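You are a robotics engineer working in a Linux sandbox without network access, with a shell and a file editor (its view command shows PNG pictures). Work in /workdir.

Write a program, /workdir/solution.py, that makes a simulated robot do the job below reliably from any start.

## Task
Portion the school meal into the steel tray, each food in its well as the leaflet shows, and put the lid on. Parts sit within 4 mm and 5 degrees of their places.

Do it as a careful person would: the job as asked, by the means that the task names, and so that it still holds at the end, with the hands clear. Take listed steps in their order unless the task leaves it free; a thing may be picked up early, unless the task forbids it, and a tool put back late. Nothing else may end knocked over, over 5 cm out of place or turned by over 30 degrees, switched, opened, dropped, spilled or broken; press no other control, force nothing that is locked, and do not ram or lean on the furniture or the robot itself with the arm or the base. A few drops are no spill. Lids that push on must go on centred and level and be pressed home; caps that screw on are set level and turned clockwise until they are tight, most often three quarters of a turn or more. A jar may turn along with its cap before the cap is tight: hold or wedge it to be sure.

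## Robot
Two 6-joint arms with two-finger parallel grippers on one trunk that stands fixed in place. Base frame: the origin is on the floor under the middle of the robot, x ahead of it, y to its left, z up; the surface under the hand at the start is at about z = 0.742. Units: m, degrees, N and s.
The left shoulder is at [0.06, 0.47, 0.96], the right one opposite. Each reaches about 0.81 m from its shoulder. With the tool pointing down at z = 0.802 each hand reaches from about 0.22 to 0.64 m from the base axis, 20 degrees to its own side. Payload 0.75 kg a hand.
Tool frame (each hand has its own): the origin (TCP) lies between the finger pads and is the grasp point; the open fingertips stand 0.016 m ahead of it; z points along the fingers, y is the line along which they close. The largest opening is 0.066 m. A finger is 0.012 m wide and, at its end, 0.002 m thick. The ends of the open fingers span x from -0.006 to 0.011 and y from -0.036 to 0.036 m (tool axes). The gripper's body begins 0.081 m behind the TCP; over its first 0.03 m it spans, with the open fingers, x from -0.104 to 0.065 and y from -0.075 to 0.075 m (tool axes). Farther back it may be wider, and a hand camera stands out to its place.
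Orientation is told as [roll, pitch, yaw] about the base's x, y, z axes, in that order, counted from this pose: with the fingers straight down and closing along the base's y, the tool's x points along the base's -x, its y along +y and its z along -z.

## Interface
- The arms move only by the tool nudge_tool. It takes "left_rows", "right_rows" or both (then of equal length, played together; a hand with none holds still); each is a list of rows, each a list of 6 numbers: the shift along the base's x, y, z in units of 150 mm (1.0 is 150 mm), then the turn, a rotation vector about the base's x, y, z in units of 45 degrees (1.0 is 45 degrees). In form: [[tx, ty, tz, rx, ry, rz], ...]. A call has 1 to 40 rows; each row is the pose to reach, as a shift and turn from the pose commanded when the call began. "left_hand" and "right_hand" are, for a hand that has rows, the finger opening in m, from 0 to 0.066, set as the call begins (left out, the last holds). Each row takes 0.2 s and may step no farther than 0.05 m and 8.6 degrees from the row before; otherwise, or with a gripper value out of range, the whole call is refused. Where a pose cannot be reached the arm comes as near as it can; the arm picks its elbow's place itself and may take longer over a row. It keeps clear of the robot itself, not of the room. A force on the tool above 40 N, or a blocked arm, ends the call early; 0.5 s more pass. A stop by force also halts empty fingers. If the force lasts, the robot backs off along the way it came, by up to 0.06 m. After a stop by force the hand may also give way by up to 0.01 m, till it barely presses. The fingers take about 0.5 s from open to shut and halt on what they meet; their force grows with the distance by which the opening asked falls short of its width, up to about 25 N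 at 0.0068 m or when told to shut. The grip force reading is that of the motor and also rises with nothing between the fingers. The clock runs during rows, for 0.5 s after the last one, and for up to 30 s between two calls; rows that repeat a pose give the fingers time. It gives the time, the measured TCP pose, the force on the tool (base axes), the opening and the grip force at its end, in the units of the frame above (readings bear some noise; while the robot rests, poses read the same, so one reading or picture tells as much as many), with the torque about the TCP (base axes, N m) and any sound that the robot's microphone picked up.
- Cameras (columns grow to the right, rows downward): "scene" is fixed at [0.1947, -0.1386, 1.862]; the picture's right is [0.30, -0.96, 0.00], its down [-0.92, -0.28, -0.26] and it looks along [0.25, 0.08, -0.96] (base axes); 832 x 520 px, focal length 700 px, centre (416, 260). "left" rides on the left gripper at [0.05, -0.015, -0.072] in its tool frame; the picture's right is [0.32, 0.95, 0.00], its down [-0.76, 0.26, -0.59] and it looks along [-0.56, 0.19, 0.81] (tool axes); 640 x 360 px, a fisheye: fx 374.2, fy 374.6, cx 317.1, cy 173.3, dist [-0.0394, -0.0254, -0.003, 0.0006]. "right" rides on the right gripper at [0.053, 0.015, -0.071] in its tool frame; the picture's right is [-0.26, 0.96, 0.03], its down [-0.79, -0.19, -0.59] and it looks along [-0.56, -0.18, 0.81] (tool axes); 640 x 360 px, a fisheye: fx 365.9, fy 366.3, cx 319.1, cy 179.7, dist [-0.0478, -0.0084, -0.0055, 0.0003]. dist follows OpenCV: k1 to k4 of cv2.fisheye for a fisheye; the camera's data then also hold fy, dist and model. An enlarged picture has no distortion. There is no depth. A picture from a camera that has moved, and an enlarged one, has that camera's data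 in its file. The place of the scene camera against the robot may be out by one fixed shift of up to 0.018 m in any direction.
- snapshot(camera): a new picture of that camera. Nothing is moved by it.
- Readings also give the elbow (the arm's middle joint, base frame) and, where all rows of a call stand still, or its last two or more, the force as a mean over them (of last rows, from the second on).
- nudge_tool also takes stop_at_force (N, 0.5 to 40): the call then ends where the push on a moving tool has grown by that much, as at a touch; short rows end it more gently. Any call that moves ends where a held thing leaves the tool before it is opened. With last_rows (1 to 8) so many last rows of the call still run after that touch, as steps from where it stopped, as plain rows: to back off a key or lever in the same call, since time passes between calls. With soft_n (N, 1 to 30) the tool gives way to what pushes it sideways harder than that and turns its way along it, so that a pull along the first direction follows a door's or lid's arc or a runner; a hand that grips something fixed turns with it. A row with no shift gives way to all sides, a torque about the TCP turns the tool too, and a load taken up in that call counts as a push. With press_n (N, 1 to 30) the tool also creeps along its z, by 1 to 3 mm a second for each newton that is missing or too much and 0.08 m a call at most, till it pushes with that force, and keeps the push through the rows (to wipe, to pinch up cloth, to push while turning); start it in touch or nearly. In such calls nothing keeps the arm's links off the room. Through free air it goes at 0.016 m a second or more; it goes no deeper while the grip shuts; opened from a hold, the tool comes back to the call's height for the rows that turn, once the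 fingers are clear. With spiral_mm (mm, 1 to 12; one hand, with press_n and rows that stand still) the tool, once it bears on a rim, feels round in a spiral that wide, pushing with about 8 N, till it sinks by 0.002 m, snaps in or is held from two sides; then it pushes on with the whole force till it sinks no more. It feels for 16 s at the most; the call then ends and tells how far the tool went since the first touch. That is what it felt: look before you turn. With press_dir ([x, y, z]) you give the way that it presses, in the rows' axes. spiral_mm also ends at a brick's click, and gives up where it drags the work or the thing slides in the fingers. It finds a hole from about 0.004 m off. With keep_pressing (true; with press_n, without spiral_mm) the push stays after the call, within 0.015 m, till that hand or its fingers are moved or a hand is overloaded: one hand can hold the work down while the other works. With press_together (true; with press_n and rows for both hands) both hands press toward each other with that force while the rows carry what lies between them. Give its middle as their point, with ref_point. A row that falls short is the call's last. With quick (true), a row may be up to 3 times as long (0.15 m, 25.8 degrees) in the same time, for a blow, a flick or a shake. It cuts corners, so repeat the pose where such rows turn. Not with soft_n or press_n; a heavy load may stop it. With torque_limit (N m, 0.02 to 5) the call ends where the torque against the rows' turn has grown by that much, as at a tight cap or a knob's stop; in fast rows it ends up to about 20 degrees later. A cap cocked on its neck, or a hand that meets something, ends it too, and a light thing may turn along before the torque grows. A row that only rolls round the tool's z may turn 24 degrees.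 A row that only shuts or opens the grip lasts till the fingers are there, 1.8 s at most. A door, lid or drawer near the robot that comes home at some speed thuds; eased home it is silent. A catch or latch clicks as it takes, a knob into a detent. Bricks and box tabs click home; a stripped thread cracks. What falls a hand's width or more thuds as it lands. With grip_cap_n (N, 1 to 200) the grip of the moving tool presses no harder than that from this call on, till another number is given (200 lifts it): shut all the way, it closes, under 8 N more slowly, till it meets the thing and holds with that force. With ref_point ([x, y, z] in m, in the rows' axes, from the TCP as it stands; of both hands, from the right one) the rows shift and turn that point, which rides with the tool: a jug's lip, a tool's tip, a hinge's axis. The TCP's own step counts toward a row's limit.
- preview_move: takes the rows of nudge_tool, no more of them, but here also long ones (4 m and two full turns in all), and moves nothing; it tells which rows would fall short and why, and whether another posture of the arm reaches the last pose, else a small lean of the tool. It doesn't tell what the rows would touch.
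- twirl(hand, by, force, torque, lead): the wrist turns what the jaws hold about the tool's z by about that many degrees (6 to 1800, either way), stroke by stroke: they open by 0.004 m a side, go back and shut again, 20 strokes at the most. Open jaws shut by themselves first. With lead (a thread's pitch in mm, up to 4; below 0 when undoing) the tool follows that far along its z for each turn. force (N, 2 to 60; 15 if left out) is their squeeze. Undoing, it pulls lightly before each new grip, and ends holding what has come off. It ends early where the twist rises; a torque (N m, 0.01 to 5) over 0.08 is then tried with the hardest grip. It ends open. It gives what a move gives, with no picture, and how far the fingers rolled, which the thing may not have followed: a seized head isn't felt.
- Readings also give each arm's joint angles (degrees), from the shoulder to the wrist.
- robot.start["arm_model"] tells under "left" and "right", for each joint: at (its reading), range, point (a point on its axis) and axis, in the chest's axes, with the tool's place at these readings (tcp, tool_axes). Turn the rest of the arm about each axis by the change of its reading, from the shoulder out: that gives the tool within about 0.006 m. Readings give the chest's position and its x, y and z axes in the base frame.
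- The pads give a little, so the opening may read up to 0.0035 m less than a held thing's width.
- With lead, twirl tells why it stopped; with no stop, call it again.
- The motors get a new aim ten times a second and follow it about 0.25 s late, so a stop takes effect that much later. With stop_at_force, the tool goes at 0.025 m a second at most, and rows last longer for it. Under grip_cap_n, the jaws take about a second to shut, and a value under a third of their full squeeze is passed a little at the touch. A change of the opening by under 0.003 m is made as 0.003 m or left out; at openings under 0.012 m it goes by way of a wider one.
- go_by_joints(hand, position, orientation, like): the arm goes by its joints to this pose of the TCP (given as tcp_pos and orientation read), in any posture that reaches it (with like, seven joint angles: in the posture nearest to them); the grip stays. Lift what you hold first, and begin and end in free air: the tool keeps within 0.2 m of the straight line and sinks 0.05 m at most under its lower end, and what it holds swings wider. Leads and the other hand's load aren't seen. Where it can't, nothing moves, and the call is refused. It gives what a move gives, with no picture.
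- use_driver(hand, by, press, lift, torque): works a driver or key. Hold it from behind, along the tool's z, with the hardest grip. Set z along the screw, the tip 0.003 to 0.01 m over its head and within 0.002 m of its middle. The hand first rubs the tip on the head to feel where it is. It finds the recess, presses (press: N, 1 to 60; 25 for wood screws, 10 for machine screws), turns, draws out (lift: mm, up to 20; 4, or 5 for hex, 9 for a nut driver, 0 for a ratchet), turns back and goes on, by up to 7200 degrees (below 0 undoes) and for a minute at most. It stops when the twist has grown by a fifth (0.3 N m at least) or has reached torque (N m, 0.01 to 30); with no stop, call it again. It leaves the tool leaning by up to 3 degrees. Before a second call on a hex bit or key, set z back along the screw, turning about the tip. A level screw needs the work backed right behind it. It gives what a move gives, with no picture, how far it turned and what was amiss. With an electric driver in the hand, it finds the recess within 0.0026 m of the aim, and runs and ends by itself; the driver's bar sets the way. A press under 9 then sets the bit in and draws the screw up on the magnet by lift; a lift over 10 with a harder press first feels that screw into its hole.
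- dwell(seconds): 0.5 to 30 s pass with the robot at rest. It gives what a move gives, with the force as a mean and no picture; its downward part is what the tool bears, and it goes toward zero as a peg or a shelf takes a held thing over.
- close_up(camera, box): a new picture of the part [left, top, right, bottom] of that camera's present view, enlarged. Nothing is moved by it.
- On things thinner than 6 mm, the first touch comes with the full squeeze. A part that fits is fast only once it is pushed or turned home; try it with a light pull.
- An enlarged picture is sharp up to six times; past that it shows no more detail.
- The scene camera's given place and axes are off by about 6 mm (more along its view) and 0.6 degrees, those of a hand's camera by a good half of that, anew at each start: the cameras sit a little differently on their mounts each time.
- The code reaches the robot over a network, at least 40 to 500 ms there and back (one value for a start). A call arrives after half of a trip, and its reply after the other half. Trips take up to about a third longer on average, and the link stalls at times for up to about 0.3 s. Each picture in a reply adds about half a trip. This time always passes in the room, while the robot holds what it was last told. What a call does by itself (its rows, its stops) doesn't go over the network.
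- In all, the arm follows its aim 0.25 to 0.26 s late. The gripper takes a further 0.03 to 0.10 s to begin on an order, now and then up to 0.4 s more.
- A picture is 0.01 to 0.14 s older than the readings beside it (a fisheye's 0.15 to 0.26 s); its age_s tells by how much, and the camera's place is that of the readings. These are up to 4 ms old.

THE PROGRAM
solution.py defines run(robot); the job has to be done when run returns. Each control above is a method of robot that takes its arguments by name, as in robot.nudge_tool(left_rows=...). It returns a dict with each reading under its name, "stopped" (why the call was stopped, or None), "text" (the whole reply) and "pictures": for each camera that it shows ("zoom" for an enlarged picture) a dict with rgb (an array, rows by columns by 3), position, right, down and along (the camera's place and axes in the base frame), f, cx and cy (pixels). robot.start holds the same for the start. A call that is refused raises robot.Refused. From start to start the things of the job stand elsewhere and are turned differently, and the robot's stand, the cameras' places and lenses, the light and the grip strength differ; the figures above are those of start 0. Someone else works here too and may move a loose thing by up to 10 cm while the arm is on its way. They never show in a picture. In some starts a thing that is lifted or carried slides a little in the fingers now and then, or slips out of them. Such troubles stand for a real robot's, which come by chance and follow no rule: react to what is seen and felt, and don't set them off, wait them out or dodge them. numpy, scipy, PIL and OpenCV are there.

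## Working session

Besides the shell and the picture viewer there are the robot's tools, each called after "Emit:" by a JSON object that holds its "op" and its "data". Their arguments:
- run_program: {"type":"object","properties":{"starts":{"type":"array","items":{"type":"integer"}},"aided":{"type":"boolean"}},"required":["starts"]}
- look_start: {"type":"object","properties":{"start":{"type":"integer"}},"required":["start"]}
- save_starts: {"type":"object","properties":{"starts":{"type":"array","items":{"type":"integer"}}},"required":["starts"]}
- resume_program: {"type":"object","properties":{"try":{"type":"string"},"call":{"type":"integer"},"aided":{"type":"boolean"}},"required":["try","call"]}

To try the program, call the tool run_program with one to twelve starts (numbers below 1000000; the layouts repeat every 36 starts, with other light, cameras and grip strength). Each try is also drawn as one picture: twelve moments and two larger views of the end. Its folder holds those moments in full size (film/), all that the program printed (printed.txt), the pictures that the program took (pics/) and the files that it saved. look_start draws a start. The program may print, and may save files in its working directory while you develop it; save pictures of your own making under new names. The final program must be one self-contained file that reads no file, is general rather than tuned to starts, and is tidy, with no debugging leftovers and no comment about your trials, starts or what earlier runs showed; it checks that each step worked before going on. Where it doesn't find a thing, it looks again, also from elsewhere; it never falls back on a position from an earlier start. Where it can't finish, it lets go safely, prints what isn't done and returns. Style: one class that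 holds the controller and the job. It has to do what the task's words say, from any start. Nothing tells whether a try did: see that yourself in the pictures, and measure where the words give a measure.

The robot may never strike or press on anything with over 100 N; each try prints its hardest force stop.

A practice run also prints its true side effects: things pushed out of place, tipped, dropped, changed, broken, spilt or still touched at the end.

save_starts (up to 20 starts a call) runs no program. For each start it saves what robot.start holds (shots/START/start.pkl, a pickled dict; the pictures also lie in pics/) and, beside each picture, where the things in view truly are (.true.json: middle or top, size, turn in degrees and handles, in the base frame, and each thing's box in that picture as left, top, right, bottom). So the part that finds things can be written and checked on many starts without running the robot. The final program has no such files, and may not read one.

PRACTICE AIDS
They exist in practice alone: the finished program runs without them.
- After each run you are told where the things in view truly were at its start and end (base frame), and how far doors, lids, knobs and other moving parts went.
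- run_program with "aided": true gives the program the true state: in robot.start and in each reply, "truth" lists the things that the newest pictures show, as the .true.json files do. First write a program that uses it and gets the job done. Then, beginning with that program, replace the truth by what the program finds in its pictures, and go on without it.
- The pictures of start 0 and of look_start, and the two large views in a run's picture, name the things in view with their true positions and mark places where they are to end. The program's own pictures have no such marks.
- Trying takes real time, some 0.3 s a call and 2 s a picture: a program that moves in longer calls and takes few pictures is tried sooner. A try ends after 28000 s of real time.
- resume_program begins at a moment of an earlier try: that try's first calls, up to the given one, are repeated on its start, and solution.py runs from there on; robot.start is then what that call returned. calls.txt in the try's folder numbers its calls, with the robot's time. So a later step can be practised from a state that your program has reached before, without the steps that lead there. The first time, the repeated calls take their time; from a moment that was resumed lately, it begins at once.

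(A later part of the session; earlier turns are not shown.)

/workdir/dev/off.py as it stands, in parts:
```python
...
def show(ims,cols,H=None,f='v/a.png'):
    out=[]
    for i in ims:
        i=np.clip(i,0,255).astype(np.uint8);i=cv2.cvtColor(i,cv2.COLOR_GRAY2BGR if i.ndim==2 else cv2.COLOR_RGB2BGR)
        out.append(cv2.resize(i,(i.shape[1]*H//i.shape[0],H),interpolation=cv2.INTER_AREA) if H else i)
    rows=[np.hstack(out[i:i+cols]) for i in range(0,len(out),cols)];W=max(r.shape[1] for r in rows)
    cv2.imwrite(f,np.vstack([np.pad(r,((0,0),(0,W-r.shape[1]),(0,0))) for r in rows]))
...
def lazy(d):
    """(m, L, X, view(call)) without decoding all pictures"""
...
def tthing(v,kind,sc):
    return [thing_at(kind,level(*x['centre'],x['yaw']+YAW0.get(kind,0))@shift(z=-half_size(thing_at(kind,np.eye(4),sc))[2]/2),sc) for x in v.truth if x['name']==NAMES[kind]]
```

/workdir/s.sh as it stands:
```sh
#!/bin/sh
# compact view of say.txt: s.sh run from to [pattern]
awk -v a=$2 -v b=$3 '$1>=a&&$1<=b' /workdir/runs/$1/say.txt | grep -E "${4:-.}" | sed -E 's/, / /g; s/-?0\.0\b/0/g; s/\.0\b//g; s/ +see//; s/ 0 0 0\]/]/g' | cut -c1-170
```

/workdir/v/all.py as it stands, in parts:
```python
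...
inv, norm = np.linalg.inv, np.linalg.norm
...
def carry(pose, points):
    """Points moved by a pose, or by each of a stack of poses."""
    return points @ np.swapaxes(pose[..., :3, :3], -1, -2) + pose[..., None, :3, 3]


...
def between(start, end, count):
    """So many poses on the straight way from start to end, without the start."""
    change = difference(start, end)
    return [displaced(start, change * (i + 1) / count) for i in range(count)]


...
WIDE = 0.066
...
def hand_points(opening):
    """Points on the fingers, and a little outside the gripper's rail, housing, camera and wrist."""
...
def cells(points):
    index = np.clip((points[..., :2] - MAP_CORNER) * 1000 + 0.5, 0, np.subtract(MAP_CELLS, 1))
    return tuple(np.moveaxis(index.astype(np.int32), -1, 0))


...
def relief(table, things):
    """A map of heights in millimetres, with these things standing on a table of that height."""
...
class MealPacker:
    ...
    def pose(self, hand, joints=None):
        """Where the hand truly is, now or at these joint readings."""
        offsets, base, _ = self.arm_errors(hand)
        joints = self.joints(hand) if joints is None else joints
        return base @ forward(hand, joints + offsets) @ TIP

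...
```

```bash
cd /workdir && cat src/a_head.py src/b_things.py
```

```text
"""Portions the school meal into the steel tray and puts the lid on.

Lengths are in metres and angles in degrees. Poses are 4 x 4 matrices in the base frame; a hand's
pose is that of the point midway between its fingertips.
"""
from collections import Counter
from itertools import combinations, product
from types import SimpleNamespace

import cv2
import numpy as np
from scipy import ndimage
from scipy.spatial.transform import Rotation

inv, norm = np.linalg.inv, np.linalg.norm


# ---------------------------------------------------------------------------------- geometry

def shift(x=0.0, y=0.0, z=0.0):
    """Translation; arrays give a stack of them."""
    step = np.stack(np.broadcast_arrays(x, y, z), -1)
    pose = np.tile(np.eye(4), step.shape[:-1] + (1, 1))
    pose[..., :3, 3] = step
    return pose


def turn(axis, degrees):
    """Rotation about 'x', 'y' or 'z'; an array gives a stack of them."""
    angle = np.radians(degrees)
    i, j = {'x': (1, 2), 'y': (2, 0), 'z': (0, 1)}[axis]
    pose = np.tile(np.eye(4), np.shape(angle) + (1, 1))
    pose[..., i, i] = pose[..., j, j] = np.cos(angle)
    pose[..., j, i], pose[..., i, j] = np.sin(angle), -np.sin(angle)
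    return pose


def frame(position, rotation):
    pose = shift(*position)
    pose[:3, :3] = rotation.as_matrix()
    return pose


def level(x, y, z, yaw):
    return shift(x, y, z) @ turn('z', yaw)


def yaw_of(pose):
    return np.degrees(np.arctan2(pose[..., 1, 0], pose[..., 0, 0]))


def wrap(angle, period=360.0):
    return (angle + period / 2) % period - period / 2


def carry(pose, points):
    """Points moved by a pose, or by each of a stack of poses."""
    return points @ np.swapaxes(pose[..., :3, :3], -1, -2) + pose[..., None, :3, 3]


def difference(start, end):
    """Shift and rotation vector, in base axes, that lead from one pose to another."""
    spin = Rotation.from_matrix(end[:3, :3] @ start[:3, :3].T)
    return np.r_[end[:3, 3] - start[:3, 3], spin.as_rotvec(degrees=True)]


def displaced(pose, change):
    """The inverse of difference."""
    spin = Rotation.from_rotvec(change[3:], degrees=True) * Rotation.from_matrix(pose[:3, :3])
    return frame(pose[:3, 3] + change[:3], spin)


def between(start, end, count):
    """So many poses on the straight way from start to end, without the start."""
    change = difference(start, end)
    return [displaced(start, change * (i + 1) / count) for i in range(count)]


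def grid(*axes):
    """All combinations of the values given, as one flat array for each axis."""
    return [a.ravel() for a in np.meshgrid(*axes, indexing='ij')]


# ------------------------------------------------------------------------------------- robot

HANDS = ('left', 'right')
OTHER = {'left': 'right', 'right': 'left'}
SHOULDER = {'left': np.array([0.06, 0.47, 0.96]), 'right': np.array([0.06, -0.47, 0.96])}
SENSE = {'left': np.array([-1, 1, 1, -1, 1, -1]), 'right': np.ones(6)}
UPPER_ARM, ELBOW_BEND = np.hypot(0.3, 0.06), np.degrees(np.arctan2(0.06, 0.3))
FOREARM, WRIST = 0.3, 0.1997
JOINT_RANGE = np.array([[-165, -95, 15, -165, -99, -166], [165, 67.5, 170, 165, 119, 166]])
JOINT_RESERVE = np.array([9, 2.4, 7, 9, 5.5, 8.5])
GIVE = np.array([0.27, 0.27, 0.27, 0.5, 0.5, 2])  # of each joint, in degrees for a newton metre
TIP = shift(0.0035, 0, 0.016)
TOOL_DOWN = turn('y', 180)
WIDE = 0.066
PARKED, PARKED_BACK = np.array([[-50, -8, 93, 0, 90, -50], [-105, -8, 93, 0, 90, -50]])
ALOFT = np.array([0, -8, 93, 0, 25, 0])
CALIBRATION_POSTURES = np.array([
    [41, -1, 86, 0, 83, -4], [52, 20, 70, -30, 80, -20], [23, 17, 53, 37, 94, 46],
    [49, 32, 46, 12, 94, 12], [40, -39, 111, -42, 59, -102], [-24, -8, 93, 31, 64, -154],
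    [-13, 19, 101, 61, 81, -59], [8, 14, 145, 129, 77, -65], [5, -5, 90, 0, 80, 20],
    [25, -10, 88, 25, 70, 125]])
# Expected size of the errors that calibration finds. For each arm: six joint offsets, and the shift
# and turn of its base and of its camera; last, the shift and turn of the scene camera.
ERROR_SIZE = np.repeat([1.2, 3.0, 0.002, 0.6, 0.003, 0.25] * 2 + [0.012, 0.5], 3)


def forward(hand, joints):
    """TCP pose for the six joint angles."""
    a, b, c, d, e, f = np.moveaxis(joints * SENSE[hand], -1, 0)
    return (shift(*SHOULDER[hand]) @ turn('z', a) @ turn('y', b + ELBOW_BEND) @ shift(z=UPPER_ARM)
            @ turn('y', c - ELBOW_BEND) @ shift(z=FOREARM)
            @ turn('z', d) @ turn('y', e) @ turn('z', f) @ shift(z=WRIST))


def inverse(hand, tcp, flipped=False, longest=UPPER_ARM + FOREARM - 1e-6):
    """Joint angles for a TCP pose; for one out of reach, those that come nearest."""
    x, y, z = np.moveaxis(tcp[..., :3, 3] - WRIST * tcp[..., :3, 2] - SHOULDER[hand], -1, 0)
    span = np.clip(np.sqrt(x * x + y * y + z * z), 0.02, longest)
    a = np.degrees(np.arctan2(y, x))
    rise = np.arccos((UPPER_ARM ** 2 + span ** 2 - FOREARM ** 2) / (2 * UPPER_ARM * span))
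    b = np.degrees(np.arctan2(np.hypot(x, y), z) - rise)
    c = np.degrees(np.arccos((span ** 2 - UPPER_ARM ** 2 - FOREARM ** 2)
                             / (2 * UPPER_ARM * FOREARM)))
    m = turn('y', -b - c) @ turn('z', -a) @ tcp
    s = -1 if flipped else 1
    d, e, f = np.degrees([np.arctan2(s * m[..., 1, 2], s * m[..., 0, 2]),
                          s * np.arccos(np.clip(m[..., 2, 2], -1, 1)),
                          np.arctan2(s * m[..., 2, 1], -s * m[..., 2, 0])])
    return np.stack([a, b - ELBOW_BEND, c + ELBOW_BEND, d, e, f], -1) * SENSE[hand]


def in_range(joints, spare=0.0):
    return np.all((joints > JOINT_RANGE[0] + spare) & (joints < JOINT_RANGE[1] - spare), -1)


def joint_lag(joints):
    """How far each joint's command must lead it against weight, and against friction."""
    forearm = FOREARM * np.sin(np.radians(joints[1] + joints[2]))
    reach = forearm + UPPER_ARM * np.sin(np.radians(joints[1] + ELBOW_BEND))
    return (np.array([0, -2.42 * reach, -2.0 * forearm, 0, 0.05, 0]),
            np.array([0.28, 0.05 + 1.45 * abs(reach), 0.42, 0.1, 0.1, 0.26]))


def finger_points(opening, side, depths):
    """Corners of one finger's cross sections at these distances from its tip."""
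    depth, edge, outer = grid(depths, (-1, 1), (0, 1))
    return np.c_[edge * (0.0052 + 0.24 * depth) - 0.04 * depth,
                 side * (opening / 2 + 0.04 * depth + outer * (0.002 + 0.29 * depth)), -depth]


def project(view, points):
    local = carry(inv(view.pose), points)
    return view.centre + view.focal * local[..., :2] / np.maximum(local[..., 2:], 1e-3)


def rays(view, pixels):
    """Unit rays through pixels, in the camera's axes."""
    ray = np.c_[(pixels - view.centre) / view.focal, np.ones(len(pixels))]
    return ray / norm(ray, axis=1, keepdims=True)


def sample(image, pixels):
    return cv2.remap(image, np.clip(pixels, -9, 9999).astype(np.float32), None, cv2.INTER_LINEAR)


def blank_out(view, points):
    """Clears the part of a view's mask that the convex body with these points covers."""
    points = points[carry(inv(view.pose), points)[:, 2] > 0.01]
    if len(points):
        pixels = np.clip(project(view, points), -9999, 9999).round().astype(np.int32)
        cv2.fillConvexPoly(view.mask, cv2.convexHull(pixels), 0)


# ------------------------------------------------------------------------------------ things
# Shapes are written in millimetres at nominal size, round the middle of the thing's foot. The
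# tray's x points to its three dots and its y to the small wells.

def ring(half_x, half_y, radius, z, x=0.0, y=0.0):
    """A level rectangle with rounded corners."""
    quarter, angle = np.radians(grid((0, 90, 180, 270), np.linspace(0, 90, 7)))
    corner = np.sign(np.c_[np.cos(quarter + 0.7), np.sin(quarter + 0.7)])
    flat = (corner * [half_x - radius, half_y - radius] + [x, y]
            + radius * np.c_[np.cos(quarter + angle), np.sin(quarter + angle)])
    return np.c_[flat, np.full(len(flat), z)] / 1000


def disc(radius, z, x=0.0, y=0.0):
    return ring(radius, radius, radius, z, x, y)


def slab(half_outline, *layers):
    """An outline that is symmetric about x, at each of several (height, size) layers."""
    return np.array([(size * x, side * size * y, z) for x, y in half_outline
                     for side in (-1, 1) for z, size in layers]) / 1000


def loaf(z, *sections):
    """A body along x, given by the x, y, half width and half height of its cross sections."""
    angle = np.radians(np.arange(0, 360, 22.5))
    across = np.c_[0 * angle, np.cos(angle), np.sin(angle)]
    across /= norm(across, 3, axis=1, keepdims=True)
    return np.vstack([across * [0, wide, high] + [x, y, z] for x, y, wide, high in sections]) / 1000


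# Half sizes, corner radius and middle of each well at the rim.
WELLS = [(42.4, 41.0, 18, -89.3, 51.8), (42.4, 41.0, 18, 0, 51.8), (42.4, 41.0, 18, 89.3, 51.8),
         (48.6, 48.6, 48.6, -82.9, -44.2), (79.4, 49.0, 19, 52.0, -43.9)]
RIM, WELL_FLOOR, WELL_TAPER, DIVIDER = 0.045, 0.004, 0.0088, 0.0079
PAN_FLOOR, PAN_RIM = 0.0043, 0.023
LID_FOOT = 0.0475  # over the table, on its stand
RIND = [(-30.3, 0), (-26.3, 23.3)]
WORK_AREA = (0.55, -0.15, 0.742), (0.42, 0.75)  # middle and half size

# A thing is a list of convex outlines, each with the way in which its inside differs from the
# outside; CONTRAST gives that as weights of red, green and blue.
CONTRAST = {'steel': (1, -1, 0), 'blue': (0, -1, 1), 'warm': (1, 0, -1),
            'dark': (-0.1, -0.1, -0.1), 'bright': (0.25, 0.25, 0.25), 'orange': (1, -0.5, -0.5)}
SHAPES = {
    'tray': [(np.r_[ring(141.8, 103.1, 16, 46), ring(141.8, 103.1, 16, 44)], 'steel')]
    + [(ring(a, b, r, 45, x, y), 'dark') for a, b, r, x, y in WELLS]
    + [(disc(3.8, 46.5, 137.6, y), 'orange') for y in (-11.6, 0, 11.6)],
    'lid': [(np.r_[ring(147, 108.6, 21, 0), ring(147, 108.6, 21, 6),
                   ring(141.7, 103.2, 14, 15)], 'steel'), (disc(19.5, 15.5), 'orange')],
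    'pan': [(np.r_[ring(160, 145, 29, 20.5), ring(145.7, 130.7, 15, 0)], 'blue')],
    'rice': [(np.r_[disc(21.6, 0), disc(22.9, 29.5), disc(17.6, 37.5)], 'warm'),
             (disc(17.6, 37.5), 'bright')],
    'corn': [(np.r_[disc(22.6, 0), disc(23.8, 33.8)], 'warm'), (disc(23.5, 33.8), 'warm'),
             (disc(10, 35.5), 'warm')],
    'tempeh': [(np.r_[ring(26, 14.5, 8, 0), ring(31, 19.6, 10.4, 6.4), ring(31, 19.6, 10.4, 9.6),
                      ring(29.2, 17.5, 7.8, 12.9), ring(25, 13.5, 8, 16)], 'warm')],
    'melon': [(slab([*rind, (29.1, 17)], (low, 1), (22.7, 1)), 'warm') for rind, low in (
        (RIND, 0), (RIND, 22.6), ([(-25.2, 0), (-22.3, 22)], 22.6))],
    'drumstick': [(loaf(15.2, (-33.6, -1.2, 4, 3), (-31.5, -0.7, 12, 6), (-27, -0.4, 17.8, 13.3),
                        (-20, 0.2, 22.6, 14.3), (-12, -0.6, 22.3, 15.2), (-3, 0.1, 20.3, 15),
                        (9, 2.3, 15, 14), (21, 1.8, 7.1, 4.5)), 'warm'),
                  (loaf(14.3, (18, 1, 6.8, 6), (28, 1, 6.8, 6), (31.5, 1, 5.2, 5),
                        (35, 1, 1.5, 1.5)), 'warm')]}
# The least turn after which a thing is as before (15 stands for any), and the foods' colours.
PERIOD = {'tray': 360, 'lid': 180, 'pan': 180,
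          'rice': 15, 'corn': 15, 'tempeh': 180, 'melon': 360, 'drumstick': 360}
COLOUR = {'rice': (200, 196, 188), 'corn': (200, 175, 85), 'tempeh': (170, 130, 75),
          'melon': (190, 85, 85), 'drumstick': (120, 85, 58)}
GLARE = 220  # brighter colours may have been clipped by the camera
# The least share of a food's outline that must lie on edges; less will do for rice against steel.
RECOGNISED, FAINT = 0.58, 0.45


def thing_at(kind, pose, scale=1.0):
    """A thing; its token makes it equal to itself alone."""
    return SimpleNamespace(token=object(), kind=kind, pose=pose, scale=scale, match=0.0, seen=0.0)


def body(thing):
    """All points of a thing's shape, in the base frame."""
    return carry(thing.pose, np.vstack([points for points, _ in SHAPES[thing.kind]]) * thing.scale)


def half_size(thing):
    return np.vstack([points for points, _ in SHAPES[thing.kind]]).max(0) * thing.scale


def middle_of(thing):
    return (thing.pose @ shift(z=half_size(thing)[2] / 2))[:3, 3]


def distance(thing, other):
    return norm(middle_of(thing) - middle_of(other))


def lies_in(thing, vessel):
    return np.all(np.abs(carry(inv(vessel.pose), middle_of(thing))[0, :2]) < half_size(vessel)[:2])


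def fallen(food):
    return food.pose[2, 2] < 0.9


def misfit(thing, pose):
    """How far a thing is from a pose, in multiples of what the task allows.

    Its height, which is seen less well, counts half."""
    change = difference(thing.pose, pose)
    spin = wrap(yaw_of(pose) - yaw_of(thing.pose), PERIOD[thing.kind]) * (PERIOD[thing.kind] > 15)
    tilt = np.degrees(norm(thing.pose[:3, 2] - pose[:3, 2]))
    return max(norm(change[:3] * [1, 1, 0.5]) / 0.004, np.hypot(spin, tilt) / 5)


# ------------------------------------------------------------------------------------ seeing

def without(view, things):
    """A view with these things masked."""
    masked = SimpleNamespace(**{**vars(view), 'mask': view.mask.copy()})
    for thing in things:
        blank_out(masked, body(thing))
    return masked


def likeness(rgb, look):
    """From 0 to 1, how much each pixel has the given look."""
    red, green, blue = np.moveaxis(np.log(rgb + 8), -1, 0)
    score = {'dark': lambda: (4.5 - green) / 10, 'bright': lambda: (green - 4.6) / 10,
             'table': lambda: np.minimum(green - red - 0.13, green - blue + 0.1),
             'steel': lambda: red - green + 0.14,
             'blue': lambda: np.minimum(blue - green - 0.14, blue - red - 0.35),
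             'warm': lambda: 0.5 * (red - blue + 0.25),
             'orange': lambda: red - np.maximum(green, blue) - 0.13}[look]()
    return np.clip(0.5 + 5 * score, 0, 1)


def plan_view(views, middle, half, cell):
    """The views' colours on a level plane round a point, and how far each is to be trusted."""
    x, y = np.meshgrid(*[np.arange(-round(h / cell), round(h / cell) + 1) * cell for h in half],
                       indexing='ij')
    points = np.dstack([x, y, 0 * x]) + middle
    layers = []
    for view in views:
        pixels, sight = project(view, points), view.pose[:3, 3] - points
        trust = sample(view.mask, pixels) * (sight[..., 2] / norm(sight, axis=2)) ** 3
        layers.append((sample(view.rgb, pixels), trust.astype(np.float32)))
    return SimpleNamespace(points=points, cell=cell, layers=layers)


def evidence(plan, look):
    total = sum(trust * likeness(rgb, look) for rgb, trust in plan.layers)
    return (total + 0.01) / (sum(trust for _, trust in plan.layers) + 0.02)


def search(plan, thing, yaws):
    """For each yaw and each cell of a plan view, how well a thing's outlines would fit there."""
    side = int(norm(body(thing)[:, :2], axis=1).max() / plan.cell) + 6
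    stamps = {}
    for points, look in SHAPES[thing.kind]:
        inside = np.zeros((2 * side + 1,) * 2, np.uint8)
        corners = carry(thing.pose, points * thing.scale)[:, 1::-1] / plan.cell + side
        cv2.fillConvexPoly(inside, cv2.convexHull((16 * corners).astype(np.int32)), 1, shift=4)
        stamps[look] = np.maximum(stamps.get(look, 0), inside.astype(np.float32))
    scores = np.zeros((len(yaws),) + plan.points.shape[:2], np.float32)
    for look, inside in stamps.items():
        stamp = inside - cv2.GaussianBlur(inside, None, 2)
        stamp *= {'dark': 4, 'orange': 0.3}.get(look, 1) / np.maximum(stamp, 0).sum()
        seen = evidence(plan, look)
        for score, yaw in zip(scores, yaws):
            spin = cv2.getRotationMatrix2D((side, side), float(yaw), 1)
            score += cv2.filter2D(seen, -1, cv2.warpAffine(stamp, spin, stamp.shape))
    return scores


def outline(view, thing, spacing):
    """Points on a thing's outlines in one view, their outward directions and their contrasts."""
    hulls, found = [], []
    for points, look in SHAPES[thing.kind]:
        pixels = project(view, carry(thing.pose, points * thing.scale)).astype(np.float32)
        loop = cv2.convexHull(pixels, returnPoints=False).ravel()
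        loop = np.r_[loop, loop[0]]
        sides = np.diff(points[loop], axis=0)
        ends = np.cumsum(norm(sides, axis=1) + 1e-9)
        along = np.linspace(0, ends[-1], max(int(ends[-1] / spacing), 12), endpoint=False) + 1e-4
        i = np.searchsorted(ends, along)
        back = (ends[i] - along) / (norm(sides[i], axis=1) + 1e-9)
        outward = np.diff(pixels[loop], axis=0)[i, ::-1] * [1, -1]
        found.append(np.c_[points[loop[i + 1]] - sides[i] * back[:, None],
                           outward / (norm(outward, axis=1, keepdims=True) + 1e-9),
                           np.tile(CONTRAST[look], (len(i), 1))])
        hulls.append(pixels[loop])
    if thing.kind == 'drumstick':
        for i, hull in enumerate(hulls[::-1]):
            pixels = project(view, carry(thing.pose, found[i][:, :3] * thing.scale))
            found[i] = found[i][[cv2.pointPolygonTest(hull, tuple(p), False) < 0 for p in pixels]]
    return np.hsplit(np.vstack(found), [3, 5])


def adjusted(thing, change):
    """A thing shifted, turned about its middle, and scaled."""
    middle = shift(z=half_size(thing)[2] / 2)
    return thing_at(thing.kind, displaced(thing.pose @ middle, change[:6]) @ inv(middle),
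                    thing.scale + change[6])


def edge_profiles(view, thing, spread, offsets):
    """Edge strength across the outline, and how far each unit of spread would move the outline."""
    points, outward, weights = outline(view, thing, 0.003 if half_size(thing)[0] < 0.1 else 0.007)
    placed = [carry(t.pose, points * t.scale)
              for t in [thing] + [adjusted(thing, 0.01 * change) for change in np.diag(spread)]]
    pixels = project(view, np.array(placed))
    pixel_size = (norm(rays(view, pixels[0] + outward) - rays(view, pixels[0]), axis=1)
                  * norm(placed[0] - view.pose[:3, 3], axis=1))
    slopes = 100 * np.sum((pixels[1:] - pixels[0]) * outward, 2).T * pixel_size[:, None]
    taps = pixels[0][:, None] + outward[:, None] * (offsets / pixel_size[:, None])[..., None]
    along = (outward[:, ::-1] * [0.0005, -0.0005] / pixel_size[:, None])[:, None]
    colours = np.mean([sample(view.rgb, taps + step * along) for step in range(-2, 3)], 0)
    blur = max(1.3, 0.6 * np.median(pixel_size) / (offsets[1] - offsets[0]))

    def fall(profile):
        return -2.5 * blur * ndimage.gaussian_filter1d(profile, blur, 1, order=1, mode='nearest')
    if thing.kind in COLOUR:  # steel mirrors the food's own colour, so any change counts
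        change = fall(np.log(colours + 12))
        edges = norm(1.5 * change - 0.92 * change.mean(2, keepdims=True), axis=2)
        edges -= ndimage.gaussian_filter1d(edges, 4 * blur, mode='nearest')
    else:
        light = np.minimum(colours.mean((1, 2)), colours[:, -len(offsets) // 3:].mean((1, 2))) + 15
        edges = fall(np.sum(colours * weights[:, None], 2) / light[:, None])
    clear = ndimage.minimum_filter1d(sample(view.mask, taps), int(4 * blur) + 1)
    visible = clear[:, len(offsets) // 2] > 0
    return (edges * clear)[visible], slopes[visible], pixel_size[visible], [visible.mean()]


def fit(thing, views, spread, reach, hidden_by=()):
    """Moves a thing's model onto its outlines in the views.

    spread tells how unsure x, y, z, the three turns and the scale are, and reach how far off the
    outlines may be. The result's match is the share of the outline in view that lies on an edge,
    and its seen how many whole outlines' worth were in view."""
    spread, state, views = np.array(spread), np.zeros(7), [without(v, hidden_by) for v in views]
    for stage, span in enumerate(np.maximum(reach * np.array([1, 0.6, 0.35, 0.2, 0.1]), 0.0025)):
        offsets = np.linspace(-1.3, 1.3, 53) * span
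        now = adjusted(thing, state * spread)
        profiles = [edge_profiles(view, now, spread, offsets) for view in views]
        if sum(len(profile[0]) for profile in profiles) < 8:
            return thing_at(thing.kind, thing.pose, thing.scale)
        edges, slopes, pixel_size, seen = map(np.concatenate, zip(*profiles))
        strength, rows = np.tanh(np.maximum(edges, 0) / 0.2), np.arange(len(edges))
        if stage == 0:
            steps = np.zeros((15 * 15 * 9, 7))
            steps[:, [0, 1, 5]] = np.transpose(grid(*[np.linspace(-1, 1, n) for n in (15, 15, 9)]))
            steps *= np.minimum(span / (np.abs(slopes).max(0) + 1e-9), 2.5)
            taps = np.clip(steps @ slopes.T / (offsets[1] - offsets[0]) + 26.5, 0, 52).astype(int)
            worth = ndimage.maximum_filter1d(strength, 5)[rows, taps].mean(1)
            state += steps[np.argmax(worth - 0.003 * np.sum(steps ** 2, 1))]
            continue
        peaks = strength * (edges == ndimage.maximum_filter1d(edges, 7))
        best = np.argmax(peaks * np.exp(-2 * (offsets / span) ** 2), 1)
        found, noise = offsets[best], np.hypot(span / 6, 0.6 * pixel_size)
        step = np.zeros(7)
        for slack in (3, 2, 1.5, 1, 1):
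            miss = (found - slopes @ step) / noise / slack
            weighted = slopes.T * peaks[rows, best] / noise ** 2 / (1 + miss ** 2 / 2) ** 2 / 4
            step = np.linalg.solve(weighted @ slopes + np.eye(7), weighted @ found - state)
        state += step
    result = adjusted(thing, state * spread)
    close = np.abs(found - slopes @ step) < np.hypot(0.0012, pixel_size)
    result.match, result.seen = np.mean(close & (peaks[rows, best] > 0.25)), seen.sum()
    result.miss = found - slopes @ step #DEV
    return result


def steepness(view, thing):
    """1 for a view from straight above a thing, 0 for one from its side."""
    sight = view.pose[:3, 3] - thing.pose[:3, 3]
    return sight[2] / norm(sight)


def steep_views(views, thing, most=8):
    """The views that show most of a thing from above."""
    def worth(view):
        return sample(view.mask, project(view, body(thing)[None])).mean() * steepness(view, thing)
    return [view for view in sorted(views, key=worth, reverse=True)[:most] if worth(view) > 0.1]


def sightings(kind, scale, views, middle, half, count):
    """The likeliest places of a thing on a level area, each with a few of its likeliest yaws."""
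    thing, large = thing_at(kind, np.eye(4), scale), kind not in COLOUR
    top = half_size(thing)[2] * (1 if large else 0.7)
    plan = plan_view(views, np.add(middle, [0, 0, top]), half, 0.004 if large else 0.002)
    yaws = np.arange(0, PERIOD[kind], 4 if large else 15)
    scores = search(plan, thing, yaws)
    for _ in range(count):
        _, i, j = np.unravel_index(scores.argmax(), scores.shape)
        near = np.s_[:, max(i - 10, 0):i + 11, max(j - 10, 0):j + 11]
        for _ in range(int(yaws[-1] // 90) + 1):
            k, i, j = np.unravel_index(scores[near].argmax(), scores[near].shape)
            scores[near][np.abs(wrap(yaws - yaws[k])) < 50] = -1
            yield thing_at(kind, level(*plan.points[near[1:]][i, j, :2], middle[2], yaws[k]), scale)


def has_sticker(lid, views):
    """Whether any view shows the orange sticker, which tells the lid from the tray."""
    points = carry(lid.pose, np.r_[disc(6, 15.5), disc(13, 15.5)])[None]
    return any(np.median(likeness(sample(view.rgb, project(view, points)), 'orange')) > 0.7
               for view in views)


def locate(kind, scales, views, middle, half, unsure=(0.0, 0.0), hidden_by=(), enough=0.52):
    """Finds the tray, lid or pan; None if it fails. unsure is the spread of height and scale."""
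    found = []
    for scale in scales:
        for thing in sightings(kind, scale, views, middle, half, 3):
            chosen = steep_views(views, thing)
            for reach in (0.022, 0.008):
                thing = fit(thing, chosen, (0.01, 0.01, unsure[0], 0, 0, 3, unsure[1]), reach,
                            hidden_by)
            genuine = kind != 'lid' or has_sticker(thing, chosen)
            found.append((genuine * thing.match * min(thing.seen / 1.2, 1), thing))
    worth, best = max(found, key=lambda option: option[0])
    return best if worth > enough else None


def tint_angle(rgb, kind):
    """The angle between the tint of these colours and that of a kind of food."""
    seen, wanted = (np.log((colour + 1.0) / (colour[..., 1:2] + 1)) + [0, 0.25, 0]
                    for colour in (np.minimum(rgb, GLARE), np.array(COLOUR[kind])))
    return np.degrees(np.arccos(seen @ wanted / (norm(seen, axis=-1) * norm(wanted) + 1e-6)))


def off_colour(food, views):
    """How far the tint that is seen at a food's place is from the one that it should have."""
    points = middle_of(food) + np.dstack(grid(*[np.linspace(-0.009, 0.009, 4)] * 3))
    seen = [sample(view.rgb, project(view, points))[sample(view.mask, project(view, points)) > 0]
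            for view in views]
    return tint_angle(np.median(np.vstack(seen + [[0, 9, 0]]), 0), food.kind)


def patches(kind, views, middle, half, heights=(0,)):
    """Points round a middle at which the views show a patch of a food's colour, clearest first."""
    points, scores = [], []
    for height in heights:
        plan = plan_view(views, np.add(middle, [0, 0, height]), half, 0.003)
        alike = sum(trust * np.exp(-(tint_angle(rgb, kind) / 22) ** 2)
                    * np.minimum(rgb[..., 0] / COLOUR[kind][0], 1) for rgb, trust in plan.layers)
        alike /= sum(trust for _, trust in plan.layers) + 0.01
        spot, surround = (ndimage.gaussian_filter(alike, width) for width in (3.5, 10))
        scores.append(spot - 0.6 * surround)
        points.append(plan.points)
    scores = np.array(scores)
    peaks = (scores == ndimage.maximum_filter(scores, 13)) & (scores > 0.05)
    return np.array(points)[peaks][np.argsort(-scores[peaks])]


def tumbled(kind, scale, views, point, table):
    """The best fit of a food that lies in any attitude near a point; upright ones are favoured."""
    options = []
    for foot, yaw in product((WELL_FLOOR, PAN_RIM, RIM), range(0, PERIOD[kind], 24)):
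        options.append((thing_at(kind, level(*point[:2], table + foot, yaw), scale), 0))
    for tilt, toward, yaw in product((45, 90), range(0, 360, 45), range(0, PERIOD[kind], 45)):
        food = thing_at(kind, turn('z', toward) @ turn('y', tilt) @ turn('z', yaw), scale)
        food.pose = shift(*point - middle_of(food)) @ food.pose
        options.append((food, 12))
    for reach, keep in ((0.016, 30), (0.012, 12), (0.007, 5), (0.004, 1)):
        options = [(fit(food, views, (0.006, 0.006, 0.006, tilt, tilt, 12, 0), reach), tilt)
                   for food, tilt in options]
        options = sorted(options, key=lambda option: option[1] / 200 - option[0].match)[:keep]
    return options[0][0]


def find_foods(kinds, scale, views, middle, half):
    """As many as can be found of these foods, standing on a level area."""
    options, taken, kinds = [], [], list(kinds)
    for kind in dict.fromkeys(kinds):
        for food in sightings(kind, scale, views, middle, half, 14):
            tint = off_colour(food, views)
            if tint < 45:
                for reach in (0.01, 0.004):
                    food = fit(food, views, (0.005, 0.005, 0.001, 0, 0, 8, 0), reach)
                options.append((food.match * min(food.seen / 0.7, 1) - tint / 150, food))
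    for worth, food in sorted(options, key=lambda option: -option[0]):
        alone = all(distance(food, other) > 0.025 for other in taken)
        if worth > RECOGNISED and food.kind in kinds and alone:
            kinds.remove(food.kind)
            taken.append(food)
    return taken
```

```bash
cd /workdir && ./s.sh 050_start577 660 700 | cut -c1-220; cat dev/off.py
```

```text
661 tray m0.78 s2.99 [0 -0.4 0] err [0 0 0 0 0 -0.1]
661 under 45.6515 31.2727 None [0.08 0.1065] -30 0 True [42 20] [20 13 11]
667 before [-0.8 0.1 -0.1 0.5 0 -0.5]
668 under 29.7273 22 24 [0.04 0.1065] -30 0 True [30 14] [20 13 11]
670 before [0.2 -0.1 0.5 0.2 0 -0.1]
671 under 29.7273 31.8182 31.8182 [0.04 0.1065] -30 0 True [30 14] [20 13 11]
672 lid m0.88 s0.89 [0.6 0.8 -2 0 0 0.1] err [-2.8 -1.5 1.1 0 0 -0.7]
676 shut 0.0093 32.6 [-0.9 -1.1 -0.8 0.1 0.2 -0.1]
678 lid m0.81 s0.89 [0.6 -1.2 -1.4 2.5 1.2 1] err [2.4 -3.9 -6.3 20 0 2.2]
679 tray m0.24 s0.86 [7.9 -5.2 0.6 0 0 -1.8] err [10.1 -14.8 -0.6 0 0 6.7]
683 TROUBLE RuntimeError('the tray is no longer where it was') [('cover' 1971) ('fetch_lid' 1774) ('confirm' 1210)]
698 lid m0.92 s3.00 [3.9 -3.3 -0.2 0 0 0.2] err [-2.1 -0.4 -0.7 0 0 0.2]
"""offline helpers: load(run dir) -> (packer with calibration, views, log)"""
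import sys,glob,pickle,time,os
os.chdir('/workdir')
exec(compile(''.join(open(f).read() for f in sorted(glob.glob('src/*.py'))),'/workdir/v/all.py','exec'))
open('v/all.py','w').write(''.join(open(f).read() for f in sorted(glob.glob('src/*.py'))))
np.set_printoptions(precision=2,suppress=True,linewidth=170)
def unpack(r):return dict(r,pictures={k:dict(c,rgb=cv2.imdecode(c['rgb'],1)) for k,c in r['pictures'].items()})
class Fake:
    Refused=KeyError
    def close_up(s,**kw):return s.next
def load(d,pick=None):
    D=pickle.load(open(d+'/log.pkl','rb'));L=D['log'];f=Fake();f.start=unpack(L[0][2]);m=MealPacker(f);m.say=m.note=lambda *a:None;m.errors=D['errors'];V=[];m.extra=D.get('extra')
    for i,(n,kw,r) in enumerate(L):
        if isinstance(r,str):continue
        if 'left_tcp_pos' in r:m.reading=r
        if n=='close_up' and (pick is None or pick(i,len(V))):
            f.next=unpack(r);v=m.picture(kw['camera'],(0,0.1),1);v.call=i;v.truth=r.get('truth');V.append(v)
    m.balance_colours(V[:24])
    return m,[m.develop(v) for v in V],L
def truths(L,name):
    for n,kw,r in L:
        t=[x for x in (r.get('truth',[]) if not isinstance(r,str) else []) if x['name']==name]
        if t:return t
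def show(ims,cols,H=None,f='v/a.png'):
    out=[]
    for i in ims:
        i=np.clip(i,0,255).astype(np.uint8);i=cv2.cvtColor(i,cv2.COLOR_GRAY2BGR if i.ndim==2 else cv2.COLOR_RGB2BGR)
        out.append(cv2.resize(i,(i.shape[1]*H//i.shape[0],H),interpolation=cv2.INTER_AREA) if H else i)
    rows=[np.hstack(out[i:i+cols]) for i in range(0,len(out),cols)];W=max(r.shape[1] for r in rows)
    cv2.imwrite(f,np.vstack([np.pad(r,((0,0),(0,W-r.shape[1]),(0,0))) for r in rows]))
def dots(im,uv,col=(255,0,255),r=1):
    for p in np.clip(np.reshape(uv,(-1,2)),-99,9999):cv2.circle(im,(int(round(p[0]*8)),int(round(p[1]*8))),int(r*8),col,-1,cv2.LINE_AA,3)
    return im
if os.path.exists('v/a.png'):os.remove('v/a.png')

NAMES={'tray':'school meal tray','lid':'school meal tray lid','pan':'serving pan','rice':'rice round','corn':'corn cob piece','tempeh':'tempeh block','melon':'watermelon piece','drumstick':'fried drumstick'}
YAW0={'tray':90,'lid':90,'pan':90,'melon':90}
def true_pose(kind,t):return level(*t['centre'][:2],t['foot_top_z'][0],t['yaw']+YAW0.get(kind,0))
def draw(v,things,im=None,col=(255,0,255)):
    im=np.ascontiguousarray(np.clip(v.rgb,0,255).astype(np.uint8)) if im is None else im
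    for t in things:dots(im,project(v,carry(t.pose,outline(v,t,0.004)[0]*t.scale)),col,.7)
    return im
def crop(v,p,r,n=300,things=()):
    z=p-v.pose[:3,3];d=norm(z);z=z/d;x=np.cross(v.pose[:3,1],z);x/=norm(x);y=np.cross(z,x)
    X,Y=np.meshgrid(np.linspace(-r,r,n),np.linspace(-r,r,n));im=v.rgb.clip(0,255).astype(np.uint8)
    im=np.ascontiguousarray(sample(im,project(v,p+X[...,None]*x+Y[...,None]*y)))
    P=np.eye(4);P[:3]=np.c_[x,y,z,v.pose[:3,3]];w=SimpleNamespace(pose=P,centre=np.full(2,n/2-.5),focal=d*n/2/r)
    for t,c in zip(things,[(255,0,255),(0,255,255),(255,255,0)]*5):draw(w,[t],im,c)
    return im
def loadx(d):
    m,V,L=load(d);C={v.call:v for v in V}
    return m,C,L,[(c,SimpleNamespace(**a),SimpleNamespace(**b)) for c,a,b in m.extra]
def replay(L):
    """per nudge: (call, hand, commanded joint path, measured joints, kw, reading)"""
    m=MealPacker.__new__(MealPacker);m.reading=L[0][2];aim={h:m.read_tcp(h) for h in HANDS};o=[]
    for i,(n,kw,r) in enumerate(L):
        if isinstance(r,str) or n not in('nudge_tool','go_by_joints'):continue
        m.reading=r
        if n=='go_by_joints':aim[kw['hand']]=frame(kw['position'],Rotation.from_euler('xyz',kw['orientation'],degrees=True))@TOOL_DOWN;continue
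        h='left' if 'left_rows' in kw else 'right';P=np.array([displaced(aim[h],np.array(x)*np.repeat([.15,45],3)) for x in kw[h+'_rows']]);aim[h]=P[-1]
        o.append((i,h,inverse(h,P,m.flipped(h)),m.joints(h),kw,r))
        if r['stopped']:aim[h]=m.read_tcp(h)
    return o
def slim(d):
    f=d+'/slim.pkl'
    if not os.path.exists(f):
        D=pickle.load(open(d+'/log.pkl','rb'))
        for e in D['log']:
            if not isinstance(e[2],str):
                for c in e[2]['pictures'].values():c['rgb']=None
        pickle.dump(D,open(f,'wb'))
    return pickle.load(open(f,'rb'))
def lazy(d):
    """(m, L, X, view(call)) without decoding all pictures"""
    D=pickle.load(open(d+'/log.pkl','rb'));L=D['log']
    f=Fake();f.start=unpack(L[0][2]);m=MealPacker(f);m.say=m.note=lambda *a:None;m.errors=D['errors']
    X=[(c,SimpleNamespace(**a),SimpleNamespace(**b)) for c,a,b in D.get('extra') or []]
    def view(i):
        m.reading=next(e[2] for e in L[i::-1] if not isinstance(e[2],str) and 'left_tcp_pos' in e[2])
        f.next=unpack(L[i][2]);v=m.picture(L[i][1]['camera'],(0,0.1),1);v.call=i;v.truth=L[i][2].get('truth');return v
    m.pics=[i for i,e in enumerate(L) if e[0]=='close_up']
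    if len(m.errors)!=len(ERROR_SIZE):
        m.errors=0*ERROR_SIZE
        if not os.path.exists(d+'/err.npy'):m.solve_errors([view(i) for i in m.pics[:24]]);np.save(d+'/err.npy',m.errors)
        m.errors=np.load(d+'/err.npy')
    m.balance_colours([view(i) for i in m.pics[:24]])
    return m,L,X,view
def tthing(v,kind,sc):
    return [thing_at(kind,level(*x['centre'],x['yaw']+YAW0.get(kind,0))@shift(z=-half_size(thing_at(kind,np.eye(4),sc))[2]/2),sc) for x in v.truth if x['name']==NAMES[kind]]
```

```bash
cd /workdir/dev && cat > t94.py <<'E'
from off import *
m,L,X,view=lazy('runs/050_start577')
print([i for i in m.pics if 650<i<700])
for i in range(668,684):
    n,kw,r=L[i]
    if isinstance(r,str):print(i,r);continue
    tr={t['name']:(np.round(np.array(t['centre'])*1000),t['yaw']) for t in r.get('truth',[]) if 'tray' in t['name'] or 'stand' in t['name']}
    print(i,n,kw.get('camera'),r.get('right_tcp_pos'),r.get('right_contact_force'),r.get('right_joint angles'),r.get('right_elbow'),tr)
ims=[view(i).rgb for i in (671,672,678,679)]
show(ims,2,400)
E
python t94.py
```

```text
[653, 656, 658, 661, 668, 671, 672, 678, 679, 693, 695, 698]
668 close_up right None None None None {'school meal tray': (array([ 461., -203.,  758.]), -76.0), 'school meal tray lid': (array([ 539., -507.,  790.]), 156.0), 'lid stand': (array([ 545., -496.,  762.]), -61.0)}
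669 nudge_tool None [0.4408, -0.4125, 0.8215] [-2.0, -2.0, -0.3] [34.5, 29.7, 0.0, 121.2, 107.3, -61.9, 62.1] [0.225, -0.3572, 1.1909] {'school meal tray': (array([ 461., -203.,  758.]), -76.0), 'school meal tray lid': (array([ 539., -507.,  790.]), 156.0), 'lid stand': (array([ 545., -496.,  762.]), -61.0)}
670 nudge_tool None [0.4409, -0.4125, 0.8029] [-0.1, 0.5, -0.4] [34.5, 32.9, 0.0, 120.7, 105.7, -61.1, 65.0] [0.236, -0.3491, 1.179] {'school meal tray': (array([ 461., -203.,  758.]), -76.0), 'school meal tray lid': (array([ 539., -507.,  790.]), 156.0), 'lid stand': (array([ 545., -496.,  762.]), -61.0)}
671 close_up right None None None None {'school meal tray': (array([ 461., -203.,  758.]), -76.0), 'school meal tray lid': (array([ 539., -507.,  790.]), 156.0), 'lid stand': (array([ 545., -496.,  762.]), -61.0)}
672 close_up scene None None None None {'school meal tray': (array([ 461., -203.,  758.]), -76.0), 'school meal tray lid': (array([ 539., -507.,  790.]), 156.0), 'lid stand': (array([ 545., -496.,  762.]), -61.0)}
673 nudge_tool None [0.4821, -0.4685, 0.7865] [0.2, -0.7, 0.0] [23.2, 36.7, 0.0, 118.1, 95.2, -56.1, 66.0] [0.269, -0.3811, 1.1651] {'school meal tray': (array([ 479., -223.,  758.]), -71.0), 'school meal tray lid': (array([ 541., -509.,  790.]), 156.0), 'lid stand': (array([ 545., -496.,  762.]), -61.0)}
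674 nudge_tool None [0.478, -0.469, 0.8347] [-2.1, -0.7, -0.9] [27.1, 36.4, 0.0, 119.5, 90.5, -71.8, 69.9] [0.2611, -0.367, 1.1659] {'school meal tray': (array([ 479., -223.,  758.]), -71.0), 'school meal tray lid': (array([ 542., -510.,  799.]), 156.0), 'lid stand': (array([ 545., -496.,  762.]), -61.0)}
675 nudge_tool None [0.4779, -0.4692, 0.835] [-0.9, -1.9, 0.8] [27.1, 36.4, 0.0, 119.4, 90.6, -71.9, 69.8] [0.2611, -0.367, 1.1659] {'school meal tray': (array([ 479., -223.,  758.]), -71.0), 'school meal tray lid': (array([ 544., -515.,  810.]), 158.0), 'lid stand': (array([ 545., -496.,  762.]), -61.0)}
676 nudge_tool None [0.4782, -0.469, 0.8352] [0.0, -0.1, 0.6] [27.1, 36.4, 0.0, 119.4, 90.5, -71.9, 69.8] [0.2611, -0.367, 1.1659] {'school meal tray': (array([ 479., -223.,  758.]), -71.0), 'school meal tray lid': (array([ 544., -515.,  810.]), 158.0), 'lid stand': (array([ 545., -496.,  762.]), -61.0)}
677 nudge_tool None [0.4793, -0.4682, 0.8722] [0.8, 0.7, -2.3] [27.1, 29.8, 0.0, 120.5, 92.2, -71.7, 63.8] [0.2391, -0.378, 1.1909] {'school meal tray': (array([ 479., -223.,  758.]), -71.0), 'school meal tray lid': (array([ 545., -514.,  848.]), 158.0), 'lid stand': (array([ 545., -496.,  762.]), -61.0)}
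678 close_up scene None None None None {'school meal tray': (array([ 479., -223.,  758.]), -71.0), 'school meal tray lid': (array([ 545., -514.,  848.]), 158.0), 'lid stand': (array([ 545., -496.,  762.]), -61.0)}
679 close_up scene None None None None {'school meal tray': (array([ 479., -223.,  758.]), -71.0), 'school meal tray lid': (array([ 545., -514.,  848.]), 158.0), 'lid stand': (array([ 545., -496.,  762.]), -61.0)}
680 nudge_tool None [0.4787, -0.4677, 0.8966] [-2.7, -2.0, -1.2] [27.2, 25.4, 0.0, 121.0, 93.5, -71.7, 59.8] [0.222, -0.3861, 1.205] {'school meal tray': (array([ 479., -223.,  758.]), -71.0), 'school meal tray lid': (array([ 544., -514.,  872.]), 158.0), 'lid stand': (array([ 545., -496.,  762.]), -61.0)}
681 nudge_tool None [0.4787, -0.4677, 0.8351] [-2.6, -2.1, -0.1] [27.2, 36.3, 0.0, 119.4, 90.5, -71.7, 69.8] [0.2609, -0.3671, 1.167] {'school meal tray': (array([ 479., -223.,  758.]), -71.0), 'school meal tray lid': (array([ 545., -513.,  810.]), 158.0), 'lid stand': (array([ 545., -496.,  762.]), -61.0)}
682 nudge_tool None [0.4784, -0.468, 0.8355] [-2.3, -1.2, 2.2] [27.2, 36.3, 0.0, 119.4, 90.6, -71.8, 69.9] [0.2609, -0.3671, 1.167] {'school meal tray': (array([ 479., -223.,  758.]), -71.0), 'school meal tray lid': (array([ 543., -511.,  799.]), 157.0), 'lid stand': (array([ 545., -496.,  762.]), -61.0)}
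683 nudge_tool None [0.4405, -0.4146, 0.8016] [-0.4, -1.5, 0.0] [34.3, 33.3, 0.0, 120.8, 105.6, -61.3, 65.4] [0.237, -0.349, 1.1779] {'school meal tray': (array([ 471., -200.,  758.]), -79.0), 'school meal tray lid': (array([ 543., -510.,  790.]), 157.0), 'lid stand': (array([ 545., -496.,  762.]), -61.0)}
```

View /workdir/v/a.png

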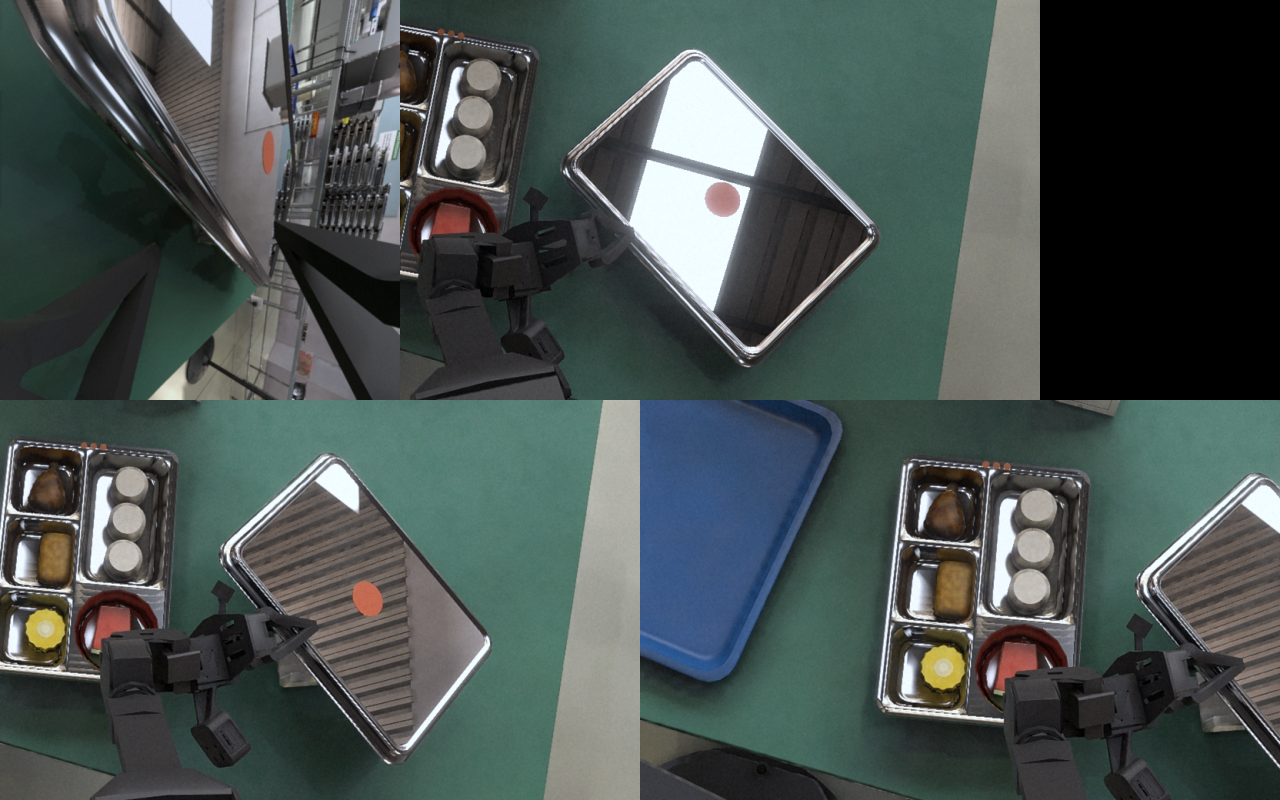

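```bash
cd /workdir/dev && cat > t94.py <<'E'
from off import *
m,L,X,view=lazy('runs/050_start577')
v=view(671);tray=tthing(v,'tray',[b.scale for c,a,b in X if b.kind=='tray'][-1])[0]
m.reading=L[670][2];a=m.pose('right');m.reading=L[673][2];b=m.pose('right')
ch=relief(int(1000*tray.pose[2,3]),[tray])
for p in [a]+between(a,b,8):
    P=carry(p,hand_points(WIDE));room=1000*P[:,2]-ch[cells(P)];i=room.argmin()
    print(room.min().round(1),hand_points(WIDE)[i]*1000,carry(inv(tray.pose),P[i])*1000)
E
python t94.py; cat t91.py; cd ..; for f in runs/04[3-9]*/say.txt runs/05*/say.txt; do awk -v f=$f '/ == /{last=NR} /improve tray/{l=NR; s=$0} END{if(l>last&&last)print f,s}' $f; done; cat b.sh f.sh q.sh; ls dev/x*; cat dev/x5*
```

```text
21.4 [ 80. -40. -70.] [[-12.07 -98.35  66.2 ]]
2.3 [ 33. -80. -93.] [[-67.29 -87.45  41.05]]
-5.8 [ 33. -80. -93.] [[-63.81 -95.5   39.  ]]
12.9 [ -33.  -80. -135.] [[-135.3   -95.3    57.72]]
27.2 [ -5.2 -35.   -0. ] [[ -52.66 -221.38   26.95]]
24.1 [  33.  -80. -135.] [[-67.41 -86.12  53.91]]
7.1 [  33.  -80. -135.] [[-63.95 -94.17  51.85]]
21.0 [ -5.2 -35.   -0. ] [[ -42.25 -245.52   20.8 ]]
19.0 [ -5.2 -35.   -0. ] [[ -38.78 -253.56   18.75]]
from off import *
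for d in sys.argv[1:]:
    m,L,X,view=lazy(d)
    V=[view(i) for i in m.pics[:24]];M=m.match_features(V);e=np.abs(m.ray_misses(V,M))<.002;g=(M[:,:2]>=4).astype(int)+(M[:,:2]>=14)
    print(d[5:],'inliers',{'slr'[a]+'slr'[b]:int((e&(g[:,0]==a)&(g[:,1]==b)).sum()) for a,b in((0,1),(0,2),(1,1),(1,2),(2,2))})
    c,a,pan=[x for x in X if x[2].kind=='pan'][0];sc=[x for x in X if x[2].kind=='tray'][0][2].scale;vs=[view(i) for i in [i for i in m.pics if i<=c][-3:]]
    for name,w in(('all',vs),('hand',vs[:2])):
        F=find_foods([k for k,*_ in MENU],sc,w,pan.pose[:3,3]+[0,0,PAN_FLOOR],(.19,.19));print('  ',name,*['%s%.2f/%.1f'%(f.kind[0],f.match,f.seen) for f in F],flush=True)
#!/bin/sh
cd /workdir; cat src/*.py dev/x0.py dev/$1.py dev/rec.py > solution.py; python -m py_compile solution.py
#!/bin/sh
cd /workdir; (cat src/*.py | grep -v '#DEV'; printf '\n\ndef run(robot):\n    MealPacker(robot).run()\n') > ${1:-solution.py}; python -m py_compile ${1:-solution.py}
#!/bin/sh
cd /workdir/dev; date; python score.py $(cd ..; ls -d runs/$1*) | grep start; cd ..
for d in runs/$1*; do echo ${d#runs/} $(grep -c ' == ' $d/say.txt) transfers $(grep -c pushed $d/say.txt) pushes $(grep -c ' slide ' $d/say.txt) slides $(grep -c survey $d/say.txt) surveys $(grep -E ' (out|home) ' $d/say.txt | sed -E 's/^[0-9]+ //; s/ tray.*//; s/,//g; s/ -?0.0//g'); grep -E 'TROUBLE' $d/say.txt | cut -c1-100; done
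dev/x0.py
dev/x1.py
dev/x2.py
dev/x3.py
dev/x4.py
dev/x5.py
dev/x6.py
dev/x7.py
dev/x8.py
dev/x9.py

class Dev(Base):pass
```

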